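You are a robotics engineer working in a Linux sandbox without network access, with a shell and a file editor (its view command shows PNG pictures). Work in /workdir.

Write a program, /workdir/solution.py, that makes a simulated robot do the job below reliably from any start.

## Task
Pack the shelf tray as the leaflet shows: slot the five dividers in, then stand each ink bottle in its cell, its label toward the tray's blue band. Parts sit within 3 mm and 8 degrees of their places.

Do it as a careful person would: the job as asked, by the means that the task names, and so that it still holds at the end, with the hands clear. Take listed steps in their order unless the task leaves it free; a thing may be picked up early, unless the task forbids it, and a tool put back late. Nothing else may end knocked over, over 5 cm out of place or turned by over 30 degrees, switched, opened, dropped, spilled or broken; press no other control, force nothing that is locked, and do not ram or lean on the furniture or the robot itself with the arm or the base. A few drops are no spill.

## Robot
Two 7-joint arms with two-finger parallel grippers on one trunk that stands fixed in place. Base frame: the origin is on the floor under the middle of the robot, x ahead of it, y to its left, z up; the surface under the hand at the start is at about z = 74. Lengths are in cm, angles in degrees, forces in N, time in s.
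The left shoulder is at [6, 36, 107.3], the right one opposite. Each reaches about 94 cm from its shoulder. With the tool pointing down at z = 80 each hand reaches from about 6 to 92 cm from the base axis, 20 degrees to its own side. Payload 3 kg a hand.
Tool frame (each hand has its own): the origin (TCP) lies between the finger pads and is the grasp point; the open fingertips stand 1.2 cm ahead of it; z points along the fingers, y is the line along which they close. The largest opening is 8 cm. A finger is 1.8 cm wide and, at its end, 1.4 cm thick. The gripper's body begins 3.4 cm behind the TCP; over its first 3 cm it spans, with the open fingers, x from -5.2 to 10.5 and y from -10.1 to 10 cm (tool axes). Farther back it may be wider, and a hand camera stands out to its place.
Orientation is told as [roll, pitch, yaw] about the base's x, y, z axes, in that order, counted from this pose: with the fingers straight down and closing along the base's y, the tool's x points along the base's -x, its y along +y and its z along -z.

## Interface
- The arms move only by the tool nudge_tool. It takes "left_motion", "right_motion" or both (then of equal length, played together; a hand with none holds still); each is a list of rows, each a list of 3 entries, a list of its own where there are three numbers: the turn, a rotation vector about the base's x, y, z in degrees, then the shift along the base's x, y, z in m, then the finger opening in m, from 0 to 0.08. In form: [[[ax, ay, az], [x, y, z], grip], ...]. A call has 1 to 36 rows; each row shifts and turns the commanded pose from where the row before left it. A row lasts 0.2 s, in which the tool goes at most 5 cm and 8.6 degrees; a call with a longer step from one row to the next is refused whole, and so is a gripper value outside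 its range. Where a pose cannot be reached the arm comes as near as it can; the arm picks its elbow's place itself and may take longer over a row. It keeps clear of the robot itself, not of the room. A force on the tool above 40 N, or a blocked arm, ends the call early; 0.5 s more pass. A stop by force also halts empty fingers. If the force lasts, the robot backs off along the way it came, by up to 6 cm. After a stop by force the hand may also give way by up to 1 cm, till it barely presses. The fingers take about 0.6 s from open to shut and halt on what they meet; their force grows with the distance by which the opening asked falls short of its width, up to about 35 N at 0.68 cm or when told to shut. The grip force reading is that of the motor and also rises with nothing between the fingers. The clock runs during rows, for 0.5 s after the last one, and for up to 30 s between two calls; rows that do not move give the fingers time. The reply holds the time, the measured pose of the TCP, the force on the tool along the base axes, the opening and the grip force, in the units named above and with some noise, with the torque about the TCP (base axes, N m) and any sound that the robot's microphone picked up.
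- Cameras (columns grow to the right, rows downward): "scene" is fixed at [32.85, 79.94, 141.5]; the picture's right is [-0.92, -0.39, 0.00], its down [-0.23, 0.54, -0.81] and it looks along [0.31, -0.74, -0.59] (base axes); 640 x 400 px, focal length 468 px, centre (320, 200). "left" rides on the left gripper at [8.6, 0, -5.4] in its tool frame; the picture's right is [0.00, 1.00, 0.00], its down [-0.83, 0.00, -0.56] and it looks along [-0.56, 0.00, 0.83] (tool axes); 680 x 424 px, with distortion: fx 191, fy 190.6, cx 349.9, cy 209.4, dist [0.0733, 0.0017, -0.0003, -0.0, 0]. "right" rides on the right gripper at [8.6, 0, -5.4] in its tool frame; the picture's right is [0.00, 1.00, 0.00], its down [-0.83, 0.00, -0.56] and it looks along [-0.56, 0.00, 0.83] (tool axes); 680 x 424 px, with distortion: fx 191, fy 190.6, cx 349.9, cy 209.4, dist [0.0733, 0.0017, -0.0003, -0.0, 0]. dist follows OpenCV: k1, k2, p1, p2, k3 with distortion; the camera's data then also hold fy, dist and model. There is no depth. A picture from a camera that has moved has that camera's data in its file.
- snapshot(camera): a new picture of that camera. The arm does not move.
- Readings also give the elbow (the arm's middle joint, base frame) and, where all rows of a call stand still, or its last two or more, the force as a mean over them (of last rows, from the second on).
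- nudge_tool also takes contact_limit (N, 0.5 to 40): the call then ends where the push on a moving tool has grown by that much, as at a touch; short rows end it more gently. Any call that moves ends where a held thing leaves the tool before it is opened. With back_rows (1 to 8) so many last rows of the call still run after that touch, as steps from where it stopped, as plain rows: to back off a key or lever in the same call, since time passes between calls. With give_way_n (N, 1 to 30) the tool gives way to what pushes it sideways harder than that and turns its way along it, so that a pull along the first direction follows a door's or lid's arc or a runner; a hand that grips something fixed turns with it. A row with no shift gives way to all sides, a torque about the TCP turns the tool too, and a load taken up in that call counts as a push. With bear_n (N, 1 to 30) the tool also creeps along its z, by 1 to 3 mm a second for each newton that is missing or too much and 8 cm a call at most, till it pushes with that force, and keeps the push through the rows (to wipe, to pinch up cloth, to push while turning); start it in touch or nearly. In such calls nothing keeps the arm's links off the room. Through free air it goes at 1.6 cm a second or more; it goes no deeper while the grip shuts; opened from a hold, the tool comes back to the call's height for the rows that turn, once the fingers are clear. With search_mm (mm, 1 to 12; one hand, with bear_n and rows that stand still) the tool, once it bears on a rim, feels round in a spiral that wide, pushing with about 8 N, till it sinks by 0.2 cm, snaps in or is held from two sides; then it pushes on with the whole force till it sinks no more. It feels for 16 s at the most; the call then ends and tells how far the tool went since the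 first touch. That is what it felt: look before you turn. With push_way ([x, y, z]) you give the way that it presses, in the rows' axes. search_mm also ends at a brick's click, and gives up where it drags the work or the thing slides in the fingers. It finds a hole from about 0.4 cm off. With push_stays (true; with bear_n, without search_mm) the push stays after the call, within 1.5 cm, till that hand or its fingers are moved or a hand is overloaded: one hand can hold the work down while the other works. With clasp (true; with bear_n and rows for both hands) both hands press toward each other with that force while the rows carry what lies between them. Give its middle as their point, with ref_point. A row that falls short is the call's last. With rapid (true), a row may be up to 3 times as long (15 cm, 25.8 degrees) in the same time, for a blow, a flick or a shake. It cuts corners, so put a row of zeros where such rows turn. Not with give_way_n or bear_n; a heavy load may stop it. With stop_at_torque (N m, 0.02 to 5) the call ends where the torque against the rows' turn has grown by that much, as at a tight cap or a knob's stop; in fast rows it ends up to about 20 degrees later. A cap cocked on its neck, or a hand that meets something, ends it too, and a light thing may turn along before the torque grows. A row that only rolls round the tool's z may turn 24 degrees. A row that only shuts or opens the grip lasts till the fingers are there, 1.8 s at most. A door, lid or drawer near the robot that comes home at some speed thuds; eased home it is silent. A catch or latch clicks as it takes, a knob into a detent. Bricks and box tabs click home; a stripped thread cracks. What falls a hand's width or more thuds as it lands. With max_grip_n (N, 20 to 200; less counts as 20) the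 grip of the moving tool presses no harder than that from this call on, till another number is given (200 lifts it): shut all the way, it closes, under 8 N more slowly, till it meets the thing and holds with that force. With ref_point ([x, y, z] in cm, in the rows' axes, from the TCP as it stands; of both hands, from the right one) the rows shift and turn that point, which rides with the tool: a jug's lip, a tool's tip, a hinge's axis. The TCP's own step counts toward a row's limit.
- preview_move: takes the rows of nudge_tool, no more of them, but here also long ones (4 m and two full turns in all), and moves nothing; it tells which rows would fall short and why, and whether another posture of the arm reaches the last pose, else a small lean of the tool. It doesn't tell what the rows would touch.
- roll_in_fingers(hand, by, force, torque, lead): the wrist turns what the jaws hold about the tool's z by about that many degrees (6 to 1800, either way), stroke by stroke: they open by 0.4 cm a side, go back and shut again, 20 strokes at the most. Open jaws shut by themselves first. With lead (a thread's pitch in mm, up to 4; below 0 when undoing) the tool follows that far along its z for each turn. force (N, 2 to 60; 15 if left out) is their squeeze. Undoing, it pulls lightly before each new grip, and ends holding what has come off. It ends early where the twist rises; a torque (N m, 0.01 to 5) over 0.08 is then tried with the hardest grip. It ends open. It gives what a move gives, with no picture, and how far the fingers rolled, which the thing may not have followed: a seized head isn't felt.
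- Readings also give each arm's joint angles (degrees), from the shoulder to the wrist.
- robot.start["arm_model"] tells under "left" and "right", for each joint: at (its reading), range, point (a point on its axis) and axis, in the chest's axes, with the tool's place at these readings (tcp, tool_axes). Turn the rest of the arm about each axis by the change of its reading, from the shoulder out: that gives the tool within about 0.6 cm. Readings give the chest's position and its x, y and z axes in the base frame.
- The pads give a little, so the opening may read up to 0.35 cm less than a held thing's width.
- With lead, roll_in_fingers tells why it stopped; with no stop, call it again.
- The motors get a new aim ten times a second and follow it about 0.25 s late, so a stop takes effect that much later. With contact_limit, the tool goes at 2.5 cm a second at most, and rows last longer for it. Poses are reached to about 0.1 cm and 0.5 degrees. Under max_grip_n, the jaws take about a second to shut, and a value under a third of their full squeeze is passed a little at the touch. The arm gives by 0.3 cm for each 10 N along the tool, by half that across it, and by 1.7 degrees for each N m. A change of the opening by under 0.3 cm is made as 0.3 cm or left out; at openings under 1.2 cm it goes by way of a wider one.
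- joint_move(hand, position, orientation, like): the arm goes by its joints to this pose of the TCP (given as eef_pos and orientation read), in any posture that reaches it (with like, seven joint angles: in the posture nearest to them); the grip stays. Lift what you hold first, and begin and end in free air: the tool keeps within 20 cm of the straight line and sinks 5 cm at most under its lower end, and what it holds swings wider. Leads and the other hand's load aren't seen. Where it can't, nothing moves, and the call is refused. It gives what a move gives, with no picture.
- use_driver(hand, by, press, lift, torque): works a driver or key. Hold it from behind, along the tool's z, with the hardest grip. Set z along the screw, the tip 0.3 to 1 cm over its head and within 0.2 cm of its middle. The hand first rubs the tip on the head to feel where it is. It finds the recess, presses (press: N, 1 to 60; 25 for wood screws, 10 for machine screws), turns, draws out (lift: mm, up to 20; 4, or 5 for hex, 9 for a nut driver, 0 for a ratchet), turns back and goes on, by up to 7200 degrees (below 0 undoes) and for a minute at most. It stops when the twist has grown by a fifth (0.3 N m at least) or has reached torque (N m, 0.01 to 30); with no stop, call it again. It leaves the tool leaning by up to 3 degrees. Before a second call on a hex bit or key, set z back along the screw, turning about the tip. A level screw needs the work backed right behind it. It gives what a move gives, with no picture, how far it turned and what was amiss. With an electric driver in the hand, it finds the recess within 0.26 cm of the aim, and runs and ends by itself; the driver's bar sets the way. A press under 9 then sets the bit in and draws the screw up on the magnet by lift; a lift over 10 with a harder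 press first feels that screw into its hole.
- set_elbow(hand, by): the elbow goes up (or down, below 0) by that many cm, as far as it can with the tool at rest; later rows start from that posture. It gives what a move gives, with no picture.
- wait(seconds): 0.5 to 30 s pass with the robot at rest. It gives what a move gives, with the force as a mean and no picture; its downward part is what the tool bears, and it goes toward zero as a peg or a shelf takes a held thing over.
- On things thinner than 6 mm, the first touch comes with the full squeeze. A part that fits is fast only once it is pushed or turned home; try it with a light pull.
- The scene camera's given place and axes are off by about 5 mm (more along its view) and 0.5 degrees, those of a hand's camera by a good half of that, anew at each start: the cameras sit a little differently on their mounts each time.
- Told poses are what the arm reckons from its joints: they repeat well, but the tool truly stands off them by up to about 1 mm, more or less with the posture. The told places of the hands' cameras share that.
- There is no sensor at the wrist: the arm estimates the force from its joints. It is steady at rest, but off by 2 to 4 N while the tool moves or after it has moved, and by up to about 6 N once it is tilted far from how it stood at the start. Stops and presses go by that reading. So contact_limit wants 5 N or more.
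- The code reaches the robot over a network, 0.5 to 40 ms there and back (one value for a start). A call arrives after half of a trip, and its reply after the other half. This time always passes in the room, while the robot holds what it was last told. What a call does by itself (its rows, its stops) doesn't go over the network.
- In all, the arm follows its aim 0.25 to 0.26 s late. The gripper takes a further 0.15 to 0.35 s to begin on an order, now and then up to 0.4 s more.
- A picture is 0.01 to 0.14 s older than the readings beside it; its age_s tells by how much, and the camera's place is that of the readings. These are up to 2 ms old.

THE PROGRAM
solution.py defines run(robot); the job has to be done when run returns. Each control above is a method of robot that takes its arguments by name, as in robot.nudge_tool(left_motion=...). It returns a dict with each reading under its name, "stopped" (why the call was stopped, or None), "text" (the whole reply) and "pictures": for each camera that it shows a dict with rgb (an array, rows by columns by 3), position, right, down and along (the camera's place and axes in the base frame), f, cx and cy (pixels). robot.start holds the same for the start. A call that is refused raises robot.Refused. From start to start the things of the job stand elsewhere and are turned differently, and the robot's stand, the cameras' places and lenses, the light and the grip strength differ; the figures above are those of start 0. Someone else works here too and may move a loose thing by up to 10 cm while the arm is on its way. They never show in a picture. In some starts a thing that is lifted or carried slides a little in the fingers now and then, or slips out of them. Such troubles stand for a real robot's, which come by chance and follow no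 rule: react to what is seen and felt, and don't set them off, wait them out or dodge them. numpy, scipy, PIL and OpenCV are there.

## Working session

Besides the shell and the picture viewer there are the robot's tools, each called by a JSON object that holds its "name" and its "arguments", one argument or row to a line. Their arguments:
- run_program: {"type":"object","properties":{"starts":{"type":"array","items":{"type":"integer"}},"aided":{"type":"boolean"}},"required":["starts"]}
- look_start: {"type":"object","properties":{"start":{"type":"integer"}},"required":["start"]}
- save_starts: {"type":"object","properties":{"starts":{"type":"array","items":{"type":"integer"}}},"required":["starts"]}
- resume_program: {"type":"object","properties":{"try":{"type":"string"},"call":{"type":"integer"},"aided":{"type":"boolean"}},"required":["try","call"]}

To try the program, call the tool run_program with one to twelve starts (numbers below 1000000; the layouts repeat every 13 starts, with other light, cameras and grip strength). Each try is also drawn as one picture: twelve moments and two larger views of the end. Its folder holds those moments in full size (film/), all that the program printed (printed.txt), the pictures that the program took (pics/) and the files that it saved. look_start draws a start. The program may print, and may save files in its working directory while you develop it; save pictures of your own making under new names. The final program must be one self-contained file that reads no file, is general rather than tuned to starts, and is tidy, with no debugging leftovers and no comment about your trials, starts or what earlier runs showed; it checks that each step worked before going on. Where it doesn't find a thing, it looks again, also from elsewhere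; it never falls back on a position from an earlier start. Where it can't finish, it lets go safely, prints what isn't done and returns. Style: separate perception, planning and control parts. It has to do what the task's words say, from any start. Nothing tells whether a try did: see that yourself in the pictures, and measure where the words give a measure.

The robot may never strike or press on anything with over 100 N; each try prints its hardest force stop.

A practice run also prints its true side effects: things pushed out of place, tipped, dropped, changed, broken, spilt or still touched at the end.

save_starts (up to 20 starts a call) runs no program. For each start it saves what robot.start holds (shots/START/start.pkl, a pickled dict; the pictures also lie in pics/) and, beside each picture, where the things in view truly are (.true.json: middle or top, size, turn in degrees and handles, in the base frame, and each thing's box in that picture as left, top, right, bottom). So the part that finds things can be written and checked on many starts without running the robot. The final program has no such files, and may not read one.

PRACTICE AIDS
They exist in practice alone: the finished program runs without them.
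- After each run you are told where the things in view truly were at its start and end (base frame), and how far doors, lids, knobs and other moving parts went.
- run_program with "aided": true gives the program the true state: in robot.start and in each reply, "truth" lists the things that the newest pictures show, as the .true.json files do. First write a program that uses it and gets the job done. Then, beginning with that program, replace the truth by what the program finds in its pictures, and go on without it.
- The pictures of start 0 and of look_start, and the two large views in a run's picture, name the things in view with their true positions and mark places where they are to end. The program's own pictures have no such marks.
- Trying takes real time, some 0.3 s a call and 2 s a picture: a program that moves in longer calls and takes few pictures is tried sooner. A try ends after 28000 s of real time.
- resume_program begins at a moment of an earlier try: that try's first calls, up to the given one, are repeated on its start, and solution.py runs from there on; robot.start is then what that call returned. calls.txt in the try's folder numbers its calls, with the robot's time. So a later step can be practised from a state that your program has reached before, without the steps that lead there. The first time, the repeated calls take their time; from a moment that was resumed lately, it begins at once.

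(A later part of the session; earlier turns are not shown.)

```bash
cd /workdir && cat src/6_plan.py
```

```text
# ======================================================================================
# Planning: reach, clearance and paths
# ======================================================================================

HOVER = 8.0         # how high over a grasp the hand stops for a look
NEAREST = 30.0      # how near the trunk a hand may pass


def strain(hand, poses):
    """How far the arm must stretch for tool poses, and how far its last joint is from mid-range."""
    way = SHOULDER[hand] - poses[..., :3, 3] + WRIST_BEHIND * poses[..., :3, 2]
    x, y, z = np.moveaxis((way[..., None] * poses[..., :3, :3]).sum(-2), -1, 0)
    reach = np.hypot(np.hypot(x, y) - WRIST_ASIDE, z)
    return reach, np.abs(wrap(np.degrees(np.arctan2(y, x)) - TWIST_MIDDLE[hand]))


def reaches(hand, poses, spare=0.0):
    reach, twist = strain(hand, poses)
    return ((reach < FULL_REACH - spare) & (reach > LEAST_REACH) & (twist < FULL_TWIST - 4 * spare)
            & (SIDE[hand] * poses[..., 1, 3] > spare - CROSS_REACH))


def approachable(hand, poses):
    """Whether a hand can come down to poses from high above them, and stays well in front of the trunk."""
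    return reaches(hand, poses) & reaches(hand, raised(poses, HOVER + 4)) & (poses[..., 0, 3] > NEAREST + 2)


def effort(hand, poses):
    """A cost that grows toward the ends of the arm's ranges."""
    reach, twist = strain(hand, poses)
    return 0.2 * np.maximum(reach - 66, 0) + (twist / 130) ** 4


def natural_posture(hand, pose):
    """Joint angles near those with which the arm reaches a pose with its elbow up."""
    way = pose[:2, 3] - SHOULDER[hand][:2]
    heading = -SIDE[hand] * np.degrees(np.arctan2(way[1], way[0]))
    return [heading, 20.0, 0.0, 110.0, 0.0, 50.0, wrap(heading + SIDE[hand] * yaw_of(pose) + 45) - 45]


def hand_blocks(opening):
    """The fingers, their links, the gripper's body, its camera and the wrist, in the tool's frame."""
    fingers = [Block(frame(0, side * (opening / 2 + 0.7), 0.1), (0.9, 0.7, 1.1)) for side in (-1, 1)]
    links = [Block(frame(0, side * (opening / 2 + 1.6), -2.8), (1.0, 1.0, 0.6)) for side in (-1, 1)]
    return fingers + links + [Block(frame(-0.95, 0, -6.7), (4.25, 10.1, 3.3)), Block(frame(5.5, 0, -7.5), (2.3, 2.1, 1.5)),
                              Block(CAMERA_MOUNT @ frame(z=-1.25), (2.1, 2.1, 1.25)), Block(frame(z=-18.5), (5.5, 5.5, 8.5), 5.5)]


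def hand_points(opening):
    steps = (0.5, 0.5, 1.0, 1.0, 1.7, 2.2, 1.1, 3.7)
    return np.vstack([block.surface(step) for block, step in zip(hand_blocks(opening), steps)])


def clearance(points, blocks):
    """The least distance of the points from the table and the blocks, as far as it is under 5 cm."""
    least = min(5.0, points[:, 2].min() - TABLE_Z)
    low, high = points.min(0), points.max(0)
    for block in blocks:
        extent = np.abs(block.pose[:3, :3]) @ block.half + least
        if (np.abs(np.clip(block.pose[:3, 3], low, high) - block.pose[:3, 3]) < extent).all():
            least = min(least, block.distance(points).min())
    return least


def undersides(points):
    """Of the points over each small square, the lowest."""
    points = points[np.argsort(points[:, 2])]
    return points[np.unique(np.rint(points[:, :2] / 1.2) @ [1, 1000], return_index=True)[1]]


def turnings(start, end, shares):
    """Ways to turn from one orientation to another: either way round the upright, early to late or in mid-way."""
    whole = Rotation.from_matrix(end[:3, :3] @ start[:3, :3].T).as_quat()
    yaw = wrap(2 * np.degrees(np.arctan2(whole[2], whole[3])))
    swing = turn_of(frame(yaw=-yaw) @ end @ inverse(start))
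    for angle in (yaw, yaw - 360 * np.sign(yaw)):
        for share in (shares, ramp(shares, 0.25, 0.75)):
            yield turn(np.outer(share, [0, 0, angle])) @ turn(np.outer(share, swing)) @ start[:3, :3], share * np.hypot(angle, np.linalg.norm(swing))


def route(hand, start, end, points, relief, slope, height_cost):
    """A curved path between two tool poses that is no higher than it must be, with its cost; None if there is none.

    It may rise straight up from the start and sink straight down to the end."""
    s = np.linspace(0, 1, 41)
    blend = np.stack([(1 - s) ** 3, 3 * s * (1 - s) ** 2, 3 * s ** 2 * (1 - s), s ** 3], 1)
    bends = np.random.default_rng(0).normal(size=(240, 2, 2)) * np.linspace(0, 24, 240)[:, None, None]
    controls = np.linspace(start[:2, 3], end[:2, 3], 4) + np.pad(bends, ((0, 0), (1, 1), (0, 0)))
    places = blend @ controls
    run = np.pad(np.linalg.norm(np.diff(places, axis=1), axis=2).cumsum(1), ((0, 0), (1, 0)))
    best = None
    for rotations, turned in turnings(start, end, s):
        if best is not None and 0.1 * turned[-1] > best[1]:
            continue
        need = np.empty(run.shape)
        for k, rotation in enumerate(rotations):
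            low = undersides(points @ rotation.T)
            need[:, k] = (relief.at(places[:, k, :1] + low[:, 0], places[:, k, 1:] + low[:, 1]) - low[:, 2]).max(1)
        lowest = np.array([(points @ rotation[2]).min() for rotation in rotations])
        need[:, [0, -1]] = np.maximum(need[:, [0, -1]], [start[2, 3], end[2, 3]])
        way = run + 0.1 * turned
        heights = (need[:, None] - slope * np.maximum(np.abs(way[:, None] - way[..., None]) - 1.5, 0)).max(2)
        poses = np.tile(np.eye(4), (*run.shape, 1, 1))
        poses[..., :3, :3], poses[..., :2, 3], poses[..., 2, 3] = rotations, places, heights
        reach, twist = strain(hand, poses)
        limit = max(FULL_REACH, *reach[0, [0, -1]]) + 0.1, max(FULL_TWIST, *twist[0, [0, -1]]) + 1
        fine = ((reach < limit[0]) & (reach > LEAST_REACH) & (twist < limit[1]) & (heights < TABLE_Z + 45)
                & (places[..., 0] > NEAREST) & (np.abs(places[..., 1]) < 62)).all(1)
        over = np.maximum(heights + lowest - TABLE_Z - 1.5, 0)
        cost = (np.diff(way, axis=1) * (1 + height_cost * over[:, 1:])).sum(1) + np.abs(np.diff(heights, axis=1)).sum(1)
        k = np.where(fine, cost, np.inf).argmin()
        if fine[k] and (best is None or cost[k] < best[1]):
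            best = poses[k], cost[k]
    return best


def legs(start, path, end):
    """A route as legs: a straight rise or descent of some length is a leg of its own."""
    rise, descent = int(path[0, 2, 3] - start[2, 3] > 0.5), int(path[-1, 2, 3] - end[2, 3] > 0.5)
    return [path[:1]] * rise + [path if descent else [*path[:-1], end]] + [end] * descent


def paced(poses, step, swing=8.0):
    """The path through the poses in steps of at most step cm and swing degrees, gentle at both ends."""
    poses = np.asarray(poses)
    rotations = Rotation.from_matrix(poses[:, :3, :3])
    spans = np.maximum(np.linalg.norm(np.diff(poses[:, :3, 3], axis=0), axis=1) / step,
                       np.degrees((rotations[1:] * rotations[:-1].inv()).magnitude()) / swing)
    times = np.concatenate([[0], np.cumsum(spans + 1e-6)])
    shares = np.ones(int(np.ceil(times[-1])) + 1)
    shares[[0, -1]] = 0.5
    at = np.minimum(np.cumsum(shares) / shares.sum() * times[-1], times[-1])
    places = np.stack([np.interp(at, times, poses[:, k, 3]) for k in range(3)], 1)
    return [rigid(place, rotation) for place, rotation in zip(places, Slerp(times, rotations)(at).as_matrix())]


# ======================================================================================
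# Planning: grasps, moves and viewpoints
# ======================================================================================

@dataclass
class Move:
    """One pick and place: the tool's pose in the part's frame, and where the part is to go."""
    hand: str
    grasp: np.ndarray
    start: np.ndarray
    goal: np.ndarray
    cost: float


ROLLS = (0, 90, -90, 180)       # a divider rests on its foot, on one of its faces, or on its top edge


def resting(roll):
    """The pose of a divider that rests on the origin, rolled about its length."""
    height = CARD if roll % 180 else DIVIDER_HEIGHT
    return rigid([0, 0, height / 2], turn([roll, 0, 0])) @ frame(z=-DIVIDER_HEIGHT / 2)


def righted(pose, roll):
    """A divider's pose, then that pose rolled more and more toward a way of resting; none if it is far from that."""
    base = pose @ inverse(resting(roll))
    lean = np.degrees(np.arctan2(base[2, 1], base[2, 2]))
    if abs(lean) > (40 if roll % 180 else 70):
        return []
    pivot = frame(y=-np.sign(lean) * DIVIDER_HEIGHT / 2) if roll % 180 else frame(z=DIVIDER_HEIGHT)
    return [base @ pivot @ rigid([0, 0, 0], turn([-share * np.clip(lean, -45, 45), 0, 0])) @ inverse(pivot) @ resting(roll)
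            for share in ((0, 0.5, 1) if abs(lean) > 3 else (1,))]


def by_edges(part, grasp):
    """Whether a grasp takes a divider between its top edge and its foot, not by its faces."""
    return not part.is_bottle and abs(grasp[2, 1]) > 0.5


def by_body(part, grasp):
    """Whether a grasp takes a bottle by its body, not by its cap."""
    return part.is_bottle and grasp[2, 3] < SHOULDER_HEIGHT


def openings(part, grasp):
    """How wide the fingers are before they take a part, and after they let it go."""
    if part.is_bottle:
        return (6.4, 5.4) if by_body(part, grasp) else (5.0, 3.6)
    return (4.6, 4.6) if by_edges(part, grasp) else (3.0, 2.0)


def tip_depth(tilt):
    """How far the fingertips reach below the TCP."""
    return 1.2 * np.cos(np.radians(tilt)) + 0.9 * abs(np.sin(np.radians(tilt)))


def grasps(part, roll=None):
    """Tool poses in a part's frame, and what each costs.

    These are the grasps fit for packing it or, given a roll, all those from above as it rests so."""
    options = []
    if part.is_bottle and roll:
        solid = part.surface(np.eye(4))
        for tilt, side, yaw in grid(np.arange(75, 181, 15), (-1, 1), np.arange(0, 360, 90)):
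            tool = tool_frame([0, 0, SHOULDER_HEIGHT / 2], yaw, side * tilt)
            behind = -apply(inverse(tool), solid)[:, 2].min()
            options.append((tool @ frame(z=min(0.0, 2.9 - behind)), 0.05 * abs(tilt - 90)))
        for tilt, yaw in grid((-90, 90), np.arange(0, 360, 15)):
            options.append((tool_frame([0, 0, SHOULDER_HEIGHT + tip_depth(tilt) + 0.35], yaw, tilt), 2.0))
    elif part.is_bottle:
        for tilt, yaw in grid(np.arange(-70, 71, 10), np.arange(0, 360, 15)):
            options.append((tool_frame([0, 0, SHOULDER_HEIGHT + tip_depth(tilt) + 0.35], yaw, tilt),
                            0.07 * abs(tilt) + 0.3 * (yaw % 90 != 0)))
    else:
        alongs = (0, -5, 5) if part.kind == "long" else (-2.2, 2.2)
        if roll is not None:
            alongs += (-11.3, -9, 9, 11.3) if part.kind == "long" else (0, -3.9, 3.9, -4.7, 4.7)
        for tilt, yaw, along in grid(np.arange(-50, 51, 10), (0, 180), alongs):
            height = tip_depth(tilt) + 0.35 if roll in (90, -90) else DIVIDER_HEIGHT
            outward = -along * np.cos(np.radians(yaw))      # toward the camera's side
            end = min(divider_half(part.kind) - 1.8, 7)     # a hand there leaves room for the other one
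            cost = 4 * abs(outward / end - 1) if roll else 0.1 * abs(along) - 0.05 * outward
            options.append((inverse(resting(roll or 0)) @ tool_frame([along, 0, height], yaw, tilt), cost + 0.08 * abs(tilt)))
    return np.array([grasp for grasp, _ in options]), np.array([cost for _, cost in options])


def best_move(part, starts, goals, blocks, hand_costs, ceiling=np.inf, roll=None):
    """The cheapest way to take a part from one of the starts to one of the goals in one hand, or None."""
    if not starts or not goals:
        return None
    poses, costs = grasps(part, roll)
    hands = [hand_points(opening) for opening in openings(part, poses[0])]
    ends = [np.array([pose @ poses for pose in side]) for side in (starts, goals)]
    usable = [(end[..., 2, 2] < -0.25) & (np.abs(end[..., 2, 1]) < (0.25 if part.is_bottle else 0.6)) for end in ends]
    costs = costs + np.array([0.04 * gap(start, starts[0])[1] for start in starts])[:, None, None] * (roll is not None)
    costs = costs + sum(4.0 * (np.abs(ends[0] - tool).max((2, 3)) < 0.5)[:, None] for tool in part.tried)

    @functools.cache
    def room(side, index, grasp):
        return clearance(apply(ends[side][index, grasp], hands[side]), blocks)

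    options = []
    for hand, hand_cost in hand_costs.items():
        first, last = (np.where(fine & approachable(hand, end), effort(hand, end), np.inf) for end, fine in zip(ends, usable))
        total = first[:, None] + last + costs + hand_cost
        options += [(total[i, j, k], hand, i, j, k) for i, j, k in np.argwhere(total < ceiling)]
    best, least = None, 0.25 if roll is None else 0.1
    for cost, hand, i, j, k in sorted(options):
        if cost < ceiling and room(0, i, k) > least and room(1, j, k) > least:
            cost += sum(1.5 * max(0.0, 1 - value) for value in (room(0, i, k), room(1, j, k)))
            if cost < ceiling:
                best, ceiling = Move(hand, poses[k], starts[i], goals[j], cost), cost
    return best


def free_spots(blocks, near, count, least):
    """Places on the open table in easy reach of both hands, roomy ones near a point first."""
    spots = grid(np.arange(44, 76, 2.0), np.arange(-40, 31, 2.0), [TABLE_Z + 0.3])
    room = np.min([block.distance(spots) for block in blocks], axis=0)
    rank = np.minimum(room, 12) - 0.08 * np.linalg.norm(spots[:, :2] - near[:2], axis=1) - 0.06 * np.abs(spots[:, 1])
    chosen = []
    for k in np.argsort(-rank):
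        if room[k] > least and len(chosen) < count and all(np.linalg.norm(spots[k] - other) > 7 for other in chosen):
            chosen.append(spots[k])
    return [frame(x, y, TABLE_Z) for x, y, _ in chosen]


def stands(part, blocks, count=3, least=4.5, roll=0):
    """Poses in which a part can rest on the open table near where it is; a rolled bottle's cap is toward the robot."""
    if part.is_bottle and roll:
        lying = [rigid([-BOTTLE_HEIGHT / 2, 0, BOTTLE_CORNER if face % 90 else BOTTLE_HALF], turn([0, 90, 0]))
                 @ frame(yaw=face) for face in range(0, 360, 45)]
        return [spot @ frame(yaw=heading) @ pose for spot in free_spots(blocks, part.middle, count, least + 2)
                for heading in (135, 180, 225) for pose in lying]
    spots = free_spots(blocks, part.middle, count if part.is_bottle else 2 * count, least)
    poses = [spot @ frame(yaw=yaw) for spot in spots for yaw in range(0, 360, 45)]
    if part.is_bottle:
        return poses
    line = grid(np.linspace(-1, 1, 15) * divider_half(part.kind), (0,), (0.3,))
    return [pose @ resting(roll) for pose in poses if min(block.distance(apply(pose, line)).min() for block in blocks) > 4]


def staging_move(part, goals, blocks, hand_costs, roll=0):
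    """The cheapest move that puts a part on a free spot, from where one more takes it to a goal, if any is given."""
    best, ceiling = None, np.inf
    starts, roll = ([part.pose], roll or None) if part.is_bottle else (righted(part.pose, roll), roll)
    spots = stands(part, blocks, roll=roll)
    if best_move(part, starts, spots, blocks, hand_costs, roll=roll) is None:
        return None
    if goals and best_move(part, spots, goals, blocks, hand_costs) is None:
        return None
    for stand in spots:
        move = best_move(part, starts, [stand], blocks, hand_costs, ceiling, roll)
        if move is None:
            continue
        move.cost += np.dot(gap(part.pose, stand), (0.04, 0.003))
        if goals:
            onward = best_move(part, [stand], goals, blocks, {hand: 0.5 * (hand != move.hand) for hand in HANDS},
                               ceiling - move.cost)
            move.cost += onward.cost if onward else np.inf
        if move.cost < ceiling:
            best, ceiling = move, move.cost
    return best


def rack_slide(part, goals, blocks, hand_costs):
    """The cheapest slide of the long divider between its rails to where one more move takes it to a goal; or None."""
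    moves = []
    for length in (4, -4, 6.5, -6.5, 9, -9):
        way = [part.pose @ frame(x=x) for x in np.linspace(0, length, 5)]
        move = best_move(part, way[:1], way[-1:], blocks, hand_costs, roll=0)
        onward = move and best_move(part, way[-1:], goals, blocks, hand_costs)
        if onward:
            points = np.vstack([apply(move.grasp, hand_points(2.0)), grid((-LONG_HALF, LONG_HALF), (0,), (2.8,))])
            move.cost += onward.cost + 0.1 * abs(length)
            if all(clearance(apply(pose, points), blocks) > 0.1 for pose in way):
                moves.append(move)
    return min(moves, key=lambda move: move.cost, default=None)


def way_out(hand, tool):
    """The poses by which a hand leaves a divider in the air: straight back, then to its own side."""
    back = tool @ frame(z=-4.5)
    return [back, frame(y=24 * SIDE[hand]) @ back]


def hand_over_move(part, giver, held_by, blocks):
    """How the other hand takes a held divider by its top edge; the move's start is where the two meet. Or None."""
    taker, = set(HANDS) - {giver}
    poses, costs = grasps(part, 0)
    points, bodies = hand_points(4.8), hand_blocks(4.8)
    turns = Rotation.from_euler("xyz", grid(np.arange(0, 360, 15), np.arange(-30, 31, 15), np.arange(0, 360, 15)), degrees=True)

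    def awkward(hand, tools):
        lean = np.linalg.norm(tools[..., :3, 2] - [0.15, -0.7 * SIDE[hand], -0.7], axis=-1)
        return np.where(reaches(hand, tools, 2) & (lean < 0.9), effort(hand, tools) + 4 * lean ** 2, np.inf)

    def room(tool, other):
        return clearance(apply(tool, points), [Block(other @ body.pose, body.half, body.radius) for body in bodies])

    def clear_way(hand, tool, other, meeting):
        back, aside = way_out(hand, tool)
        way = [between(back, aside, share) for share in (0, 0.1, 0.2, 0.4, 0.7, 1)]
        return (clearance(apply(tool, points), blocks) > 2 and reaches(hand, np.array(way)).all() and all(
            room(pose, other) > 1.5 and clearance(apply(pose, points), blocks + part.blocks(meeting)) > 2 for pose in way))

    lifted = [raised(pose, TABLE_Z + 50) for pose in (held_by, *poses)]
    rooms = np.array([room(tool, lifted[0]) for tool in lifted[1:]])
    fit = (rooms > 1.5) & [clearance(apply(raised(pose, TABLE_Z), points), []) > 0.8 for pose in poses]
    poses, costs = poses[fit], (costs - 1.2 * np.minimum(rooms, 4))[fit]
    for z, x, y in grid(TABLE_Z + np.array([9, 12, 15, 18, 22]), (56, 64), (0, -9, 9)):
        meetings = np.array([rigid([x, y, z], rotation) for rotation in turns.as_matrix()])
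        total = awkward(giver, meetings @ held_by)[:, None] + awkward(taker, meetings[:, None] @ poses) + costs
        for i, k in zip(*np.unravel_index(np.argsort(total, axis=None)[:12], total.shape)):
            giving, taking = meetings[i] @ held_by, meetings[i] @ poses[k]
            if (np.isfinite(total[i, k]) and clearance(part.surface(meetings[i]), blocks) > 3
                    and clear_way(giver, giving, taking, meetings[i]) and clear_way(taker, taking, giving, meetings[i])):
                return Move(taker, poses[k], meetings[i], None, total[i, k])
    return None


def drag_move(part, blocks, hand_costs):
    """The shortest drag of a lying divider, under the shut fingers, that gives one of its ends room; or None."""
    outline, end = divider_edges(part.kind, 0.8)[0], divider_half(part.kind) - 1.8
    heading = np.degrees(np.arctan2(part.pose[1, 0], part.pose[0, 0]))
    slope = np.tan(np.arccos(np.clip(abs(part.pose[2, 1]), 0.6, 1)))
    tools = [tool_frame(part.middle + [0, 0, tip_depth(0) + CARD + slope], heading + yaw) for yaw in (90, 270, 0, 180)]

    def room(pose, points):
        return min(block.distance(apply(pose, points)).min() for block in blocks)

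    least = min(0.1, room(part.pose, outline) - 0.15)
    for length, angle in grid((3, 6, 9, 12, 15), np.arange(0, 360, 30)):
        way = np.array([frame(*step * frame(yaw=heading + angle)[:2, 0]) for step in range(length + 1)])
        if not any(room(way[-1] @ part.pose, grid((x,), (0,), (0, DIVIDER_HEIGHT))) > 2.6 for x in (-end, end)):
            continue
        if any(room(shift @ part.pose, outline) < least for shift in way):
            continue
        for tool in tools:
            for hand in sorted(hand_costs, key=hand_costs.get):
                if (reaches(hand, way @ tool, 1).all()
                        and all(clearance(apply(pose, hand_points(0)), blocks) > 0.15 for pose in way @ tool)):
                    return Move(hand, inverse(part.pose) @ tool, part.pose, way[-1] @ part.pose, length)
    return None


def viewpoints(hand, target, distances, blocks, floor):
    """Tool poses, clear of everything and in reach, whose camera looks at a point from these distances."""
    points = hand_points(5.0)
    poses = []
    for yaw, tilt, below, distance in grid(np.arange(0, 360, 20), (-20, 0, 20), (0, 25), distances):
        pose = tool_frame([0, 0, 0], yaw, tilt)
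        pose[:3, 3] = target - apply(pose @ CAMERA_MOUNT, turn([below, 0, 0]) @ [0, 0, distance])
        if reaches(hand, pose, 1) and pose[0, 3] > NEAREST + 4 and abs(pose[1, 3]) < 58:
            placed = apply(pose, points)
            if placed[:, 2].min() > TABLE_Z + floor and clearance(placed, blocks) > 3:
                poses.append(pose)
    return poses


def within_reach(tools):
    """Whether a hand can come down to any of some tool poses with reach to spare and without leaning far."""
    tools = tools[tools[:, 2, 2] < -0.8]
    return any((approachable(hand, tools) & reaches(hand, tools, 1)).any() for hand in HANDS)


def wall_holds():
    """Tool poses in the tray's frame that pinch a wall between two slots, and what each costs."""
    x, y = TRAY_HALF - CARD / 2
    spots = np.vstack([grid(COLUMNS_X, (-y, y), (0, 180), (0, -30, 30)), grid((-x, x), ROWS_Y, (90, 270), (0, -30, 30))])
    return (np.array([tool_frame([u, v, TRAY_HEIGHT], yaw, tilt) for u, v, yaw, tilt in spots]),
            np.abs(spots) @ [0.1, 0, 0, 0.04])


def tray_shift(world, hand_costs, suits):
    """The smallest slide of the tray, held by a wall, to a pose that suits; None if there is none or no need."""
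    tray = world.tray
    if suits(tray):
        return None
    inside = [block for part in world.parts if part.place is not None for block in part.blocks()]
    around = [block for part in world.parts if part.is_loose for block in part.blocks()]
    around += world.fixed + rack_blocks(world.rack)
    outline, points = Block(frame(z=2.5), (*TRAY_HALF + 0.6, 1.5)).surface(1.0), hand_points(2.0)
    least = min(0.9, clearance(apply(tray, outline), around) - 0.01)
    holds, costs = wall_holds()
    free = np.array([clearance(apply(tray @ hold, points), around + inside) > 0.5 for hold in holds])
    steps = (-12, -9, -6, *range(-4, 5), 6, 9, 12)
    for shift in sorted(grid(steps, steps, range(-20, 21, 5)), key=lambda shift: np.linalg.norm(shift / [1, 1, 2])):
        way = np.array([shifted(tray, share * shift) for share in np.linspace(0, 1, 5)])
        if not suits(way[-1]) or any(clearance(apply(pose, outline), around) < least for pose in way[::-1]):
            continue
        options = [(costs[k] + cost + effort(hand, tray @ holds[k]), hand, k) for hand, cost in hand_costs.items()
                   for k in np.flatnonzero(free & approachable(hand, way[:, None] @ holds).all(0))]
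        for cost, hand, k in sorted(options):
            if all(clearance(apply(pose @ holds[k], points), around) > 0.5 for pose in way):
                return Move(hand, holds[k], tray, way[-1], cost)
    return None
```

```bash
cd /workdir && cat src/7_control.py src/8_job.py
```

```text
# ======================================================================================
# Control
# ======================================================================================

HOME = {hand: tool_frame([60, 22 * SIDE[hand], 106], 0) for hand in HANDS}


class Setback(Exception):
    """A step did not work; the job looks again and plans anew."""


class Slipped(Setback):
    """What the hand held has left it."""


class Stopped(Setback):
    """The arm met a force that it didn't expect."""


class FellShort(Setback):
    """The arm could not follow a path from the posture that it was in."""


class NoPath(Setback):
    """No path was found, and nothing has moved."""


class Arm:
    """One arm with its gripper and camera. It keeps the commanded pose, on which each row builds."""

    def __init__(self, robot, hand):
        self.robot, self.hand, self.mount = robot, hand, Mount()
        self.part = self.hold = None
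        self._read(robot.start)
        self.aim, self.grip = self.pose, self.opening

    def _read(self, reply):
        rotation = Rotation.from_euler("xyz", reply[f"{self.hand}_orientation"], degrees=True).as_matrix()
        self.pose = rigid(reply[f"{self.hand}_eef_pos"], rotation @ TOOL_DOWN)
        self.opening, self.joints = reply[f"{self.hand}_opening"], reply[f"{self.hand}_joint angles"]
        if self.part:
            self.part.pose = self.pose @ self.hold.pose

    def _rows(self, poses):
        rows = []
        for pose in poses:
            rows.append([turn_of(pose @ inverse(self.aim)).tolist(), ((pose - self.aim)[:3, 3] / 100).tolist(),
                         float(np.clip(self.grip, 0, 8) / 100)])
            self.aim = pose
        return rows

    def follow(self, poses, touch=None):
        """Goes through the poses, one a row. With touch (N) it stops at a contact, and tells whether it did."""
        options = {"contact_limit": touch} if touch else {}
        for first in range(0, len(poses), 36):
            before = self.aim
            try:
                reply = self.robot.nudge_tool(**{f"{self.hand}_motion": self._rows(poses[first:first + 36])}, **options)
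            except self.robot.Refused as refusal:
                self.aim = before
                raise Setback(f"a move was refused: {refusal}") from refusal
            self._read(reply)
            shift, angle = gap(self.aim, self.pose)
            stopped = reply["stopped"]
            self.aim = self.pose if stopped or shift > 0.25 or angle > 1 else between(self.aim, self.pose, 0.25)
            if self.part and self.grip == 0 and ("left the tool" in (stopped or "") or self.opening < 0.1):
                raise Slipped(f"the {self.part.name} slipped out of the fingers")
            if stopped and touch:
                return True
            if stopped:
                raise Stopped(f"the {self.hand} arm was {stopped}")
            if shift > 1.0 or angle > 5:
                raise FellShort(f"the {self.hand} arm fell short")
        return False

    def glide(self, *legs, step=3.0, touch=None):
        """Goes along each leg, a pose or a list of poses, and comes to rest at the end of each."""
        poses, last = [], self.aim
        for leg in legs:
            path = [last, *np.reshape(leg, (-1, 4, 4))]
            if any(max(gap(last, pose)) > 0.02 for pose in path):
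                poses += paced(path, step) + [path[-1]]
            last = path[-1]
        return self.follow(poses, touch)

    def feel_down(self, depth, press):
        """Sinks slowly, by depth at most; after a touch it goes press further. Tells whether it touched."""
        touched = self.glide(raised(self.aim, -depth), step=0.2, touch=6)
        if touched:
            self.follow([raised(self.aim, -press)])
        return touched

    def set_fingers(self, opening):
        """Opens or shuts the fingers. Their first touch on a thin thing can stop them, so they get a second go."""
        self.grip = opening
        try:
            self.follow([self.aim])
        except Stopped:
            self.follow([self.aim])

    def raise_elbow(self):
        """Brings the elbow back up if it has wandered to one side, as it does over many moves."""
        if abs(self.joints[2]) > 25:
            try:
                self._read(self.robot.set_elbow(hand=self.hand, by=20))
            except self.robot.Refused as refusal:
                print(f"The {self.hand} elbow stays where it is: {refusal}")

    def unwind(self):
        """Rises and goes by the joints to the home pose, into the natural posture."""
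        pose = HOME[self.hand]
        with contextlib.suppress(FellShort):
            self.glide(raised(self.aim, max(0.0, pose[2, 3] - self.aim[2, 3])))
        angles = Rotation.from_matrix(pose[:3, :3] @ TOOL_DOWN).as_euler("xyz", degrees=True)
        try:
            self._read(self.robot.joint_move(hand=self.hand, position=pose[:3, 3].tolist(), orientation=angles.tolist(),
                                             like=[float(angle) for angle in natural_posture(self.hand, pose)]))
        except self.robot.Refused as refusal:
            raise Setback(f"the {self.hand} arm found no way: {refusal}") from refusal
        self.aim = self.pose

    def picture(self):
        return View(self.robot.snapshot(camera=self.hand)["pictures"][self.hand], self.mount, self.opening)


# ======================================================================================
# The job: moving about and looking
# ======================================================================================

PARKED = {hand: tool_frame([60, 55 * SIDE[hand], 101], 0) for hand in HANDS}
SURVEY = {"left": [tool_frame([47, 16, 98], -15, -10), tool_frame([75, 8, 98], -45), tool_frame([70, 36, 97], 0)],
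          "right": [tool_frame([45, -28, 98], 0, -10), tool_frame([70, -46, 98], 40), tool_frame([75, -20, 98], -10),
                    tool_frame([58, 2, 98], -40)]}


class GiveUp(Exception):
    """There is no way to do a step."""


class Scout:
    """Moves the empty hands about, one at a time, and finds out where things are."""

    def __init__(self, robot):
        self.robot = robot
        self.arms = {hand: Arm(robot, hand) for hand in HANDS}
        self.arm = self.arms["left"]
        self.world = World()

    def other(self, arm):
        return self.arms["right" if arm.hand == "left" else "left"]

    def obstacles(self, arm, *but):
        """Everything that an arm has to keep clear of, the other hand included."""
        other = Block(frame(*self.other(arm).pose[:2, 3], TABLE_Z + 30), (12, 12, 30), 6)
        return self.world.blocks(*but, solid_tray=True) + [other]

    def hand_costs(self):
        return {hand: 0.6 * (hand != self.arm.hand) for hand in HANDS}

    def use(self, hand):
        """Makes a hand the working one, after parking the other."""
        arm = self.arms[hand]
        if gap(self.other(arm).pose, PARKED[self.other(arm).hand])[0] > 2:
            self.fly(self.other(arm), PARKED[self.other(arm).hand])
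        self.arm = arm
        return arm

    def fly(self, arm, pose, floor=BOTTLE_HEIGHT + 2):
        """Takes an empty hand to a pose, above the bottles all the way; by way of a fresh posture if need be."""
        relief = Relief(self.obstacles(arm), floor, 2.5, 2.0)
        for afresh in (False, True) if abs(arm.joints[2]) < 80 else (True,):
            if afresh:
                arm.unwind()
            found = route(arm.hand, arm.aim, pose, hand_points(arm.grip), relief, 0.35, 0.0)
            if found:
                with contextlib.suppress(FellShort):
                    arm.glide(*legs(arm.aim, found[0], pose), step=4.7)
                    arm.raise_elbow()
                    return
        raise Setback(f"there is no way for the {arm.hand} hand")

    def look(self):
        """A picture from the working hand, with the world brought up to date from it."""
        view = self.arm.picture()
        self.world.track_tray(view)
        self.world.track_bottles(view)
        return view

    def go_to_see(self, target, distances, merit, floor=BOTTLE_HEIGHT + 2, least=-np.inf):
        """Takes a camera to where it looks at a point and merit(eye) is high; tells whether there is such a place."""
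        options = []
        for hand, arm in self.arms.items():
            for pose in viewpoints(hand, target, distances, self.world.blocks(), floor):
                travel = np.dot(gap(arm.pose, pose), (0.002, 0.0004)) + 0.15 * (arm is not self.arm)
                gain = merit(apply(pose, CAMERA_MOUNT[:3, 3]))
                if gain > least:
                    options.append((gain - travel - 0.05 * effort(hand, pose), hand, pose))
        if options:
            _, hand, pose = max(options, key=lambda option: option[0])
            self.fly(self.use(hand), pose, floor)
        return bool(options)

    def views_round(self, target, count, distances=(20, 26), floor=BOTTLE_HEIGHT + 2):
        """Pictures of a point from as different sides as there are, one after another."""
        ways = []

        def merit(eye):
            way = (eye - target) / np.linalg.norm(eye - target)
            return min([np.linalg.norm(way - other) for other in ways], default=1.0) - 2 * abs(way[2] - 0.85)

        for _ in range(count):
            if not self.go_to_see(target, distances, merit, floor):
                return
            view = self.look()
            ways.append((view.eye - target) / np.linalg.norm(view.eye - target))
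            yield view

    def sweep(self):
        """Pictures of the whole table."""
        views = []
        for hand in sorted(HANDS, key=lambda hand: hand != self.arm.hand):
            for pose in SURVEY[hand]:
                self.fly(self.use(hand), pose, floor=20)
                views.append(self.arm.picture())
        return views

    def tray_views(self, hand, tray):
        """Three close pictures of the tray, with the hand turned between them."""
        way = np.append(tray[:2, 3] - SHOULDER[hand][:2], 0)
        views = []
        for yaw in (-85, 0, 85):
            pose = tool_frame(tray[:3, 3] + [0, 0, 14.5], np.degrees(np.arctan2(way[1], way[0])) + yaw)
            while strain(hand, pose)[0] > FULL_REACH - 1 or clearance(apply(pose, hand_points(8)), self.world.fixed) < 3:
                pose[:3, 3] -= way / np.linalg.norm(way)
            self.fly(self.use(hand), pose)
            views.append(self.arm.picture())
        return views

    def survey(self):
        """Finds the tray, sets the cameras right by it, and finds everything else."""
        world = self.world
        views = [View(self.robot.start["pictures"][hand], arm.mount, arm.opening) for hand, arm in self.arms.items()]
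        self.fly(self.arms["right"], PARKED["right"], floor=20)
        for _ in range(4):
            views += self.sweep()
            if self.find_tray(views):
                break
            views = []
        else:
            raise GiveUp("the tray was not found")
        world.fixed = leaflet_blocks(views, world.tray)
        self.find_rack(views)
        for view in views:
            world.track_bottles(view)
        for part in world.parts:
            part.faces = np.zeros(4)
            for view in views if part.is_bottle else ():
                if bottle_filling(view, part.kind, part.pose, world.screens(part))[1] > 0.6:
                    world.weigh_label(part, view)
        self.find_band(views)

    def find_tray(self, views):
        """Finds the tray but for a half turn, and each camera's mount. Adds its pictures to the views."""
        guesses = tray_guesses(views)
        for guess in guesses:
            self.world.fixed = leaflet_blocks(views, guess)
            tray = self.calibrate_at(self.arm.hand, guess, views)
            if tray is not None:
                tray = self.calibrate_at(self.other(self.arm).hand, tray, views)
                if tray is not None:
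                    self.world.move_tray(tray)
                return tray is not None
        return False

    def calibrate_at(self, hand, guess, views):
        """Sets a hand's camera right by the tray, and returns the tray's pose; None if it isn't near the guess."""
        close = self.tray_views(hand, guess)
        fit = calibrate(close, fit_tray(close, [guess, *tray_guesses(close)]).pose, rim_strips())
        if fit.share < 0.4 or not all(fit_strips([view], fit.pose, rim_strips(), (), (0.3,)).share > 0.3 for view in close):
            self.arm.mount.error = np.eye(4)
            return None
        views += close
        return fit.pose

    def find_rack(self, views):
        world = self.world
        brown = table_map(views, RACK_THICKNESS, brownness)
        for guess in rack_guesses(brown):
            close = []
            for view in self.views_round(guess[:3, 3] + [0, 0, 4], 3, (17, 20)):
                close.append(view)
                fit = fit_rack(close, guess)
                if fit.share > 0.65 and fit.count >= 16:
                    world.rack = fit.pose
                    world.fixed += carton_blocks(brown, fit.pose)
                    world.parts += [Part("short" if k else "long", fit.pose @ slot) for k, slot in enumerate(RACK_SLOTS)]
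                    return
        raise GiveUp("the dividers were not found")

    def find_band(self, views):
        """Turns the tray's frame so that the blue band is on its -y wall."""
        world = self.world
        screens = [block for part in world.parts for block in part.blocks()]
        likely = -1 if sum(band_evidence(view, world.tray, screens) for view in views) > 0 else 1
        evidence = 0.0
        for side in (likely, -likely, likely, -likely):
            if abs(evidence) > 0.3:
                break
            self.go_to_see(world.tray[:3, 3], (22, 27), lambda eye: side * apply(inverse(world.tray), eye)[1] / 20)
            view = self.look()
            if self.refind_tray():
                evidence += band_evidence(view, world.tray, screens)
        if abs(evidence) < 0.15:
            raise GiveUp("the tray's blue band was not found")
        world.move_tray(world.tray @ frame(yaw=180 * (evidence < 0)))

    def refind_tray(self, pictures=None):
        """Looks in one picture after another for the tray, if it has moved; tells whether its place is known."""
        world, views = self.world, []
        if not world.tray_missing:
            return True
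        for view in pictures or self.views_round(world.tray[:3, 3], 4, (26, 30), floor=13):
            views.append(view)
            if not world.tray_missing:
                break
            fit = fit_tray(views, [world.tray] + [turned_like(pose, world.tray) for pose in tray_guesses(views)])
            if fit.share > 0.5 and fit.count >= 8:
                world.move_tray(fit.pose)
                break
        return not world.tray_missing

    def look_everywhere(self):
        views = self.sweep()
        for view in views:
            self.world.track_bottles(view)
        return views

    def read_label(self, part):
        """Looks at a bottle from further sides until it is known where its label is."""
        world = self.world

        def merit(eye):
            gain = 0.0
            for k in np.flatnonzero(part.faces > -LABEL_SURE):
                face = part.pose @ frame(yaw=90 * k)
                middle = apply(face, [[0, -BOTTLE_HALF, 3.3]])
                slant = -face[:3, 1] @ (eye - middle[0]) / np.linalg.norm(eye - middle)
                gain += ramp(slant, 0.25, 0.6) * all(block.entry(eye, middle)[0] >= 1 for block in world.screens(part))
            return gain * all(np.linalg.norm(eye - other) > 5 for other in part.eyes)

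        while not part.is_labelled and len(part.eyes) < 4:
            if not self.go_to_see(apply(part.pose, [0, 0, 4]), (18, 24), merit, least=0.2):
                return
            eye = self.look().eye
            part.eyes.append(eye)
            if part.missing:
                raise Setback(f"the {part.name} is not where it was")

    def search_round(self, part, spot):
        """Looks for a missing part from several sides of a spot. Returns further spots that seem worth a look."""
        world, views = self.world, []
        for view in self.views_round(spot, 4, (22, 26) if part.is_bottle else (18, 22), floor=13 if part.is_bottle else 11):
            if not part.missing:
                return []
            views.append(view)
        if not views or not self.refind_tray():
            return []
        world.track_rack(views)
        clues = world.clues(part, views)
        found = world.find_bottle(part, clues) if part.is_bottle else world.find_divider(part, clues, spot)
        return [] if found else world.leads(part, clues, 1)

    def locate(self, part):
        """Looks for a missing part round the place where it was last, then all over the table."""
        for spot in self.search_round(part, np.append(part.middle[:2], TABLE_Z + 2.5)):
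            self.search_round(part, spot)
        if part.missing:
            for spot in self.world.leads(part, self.world.clues(part, self.look_everywhere()), 3):
                if part.missing:
                    self.search_round(part, spot)
        if part.missing:
            part.failures += 1
            raise Setback(f"the {part.name} was not found")
```

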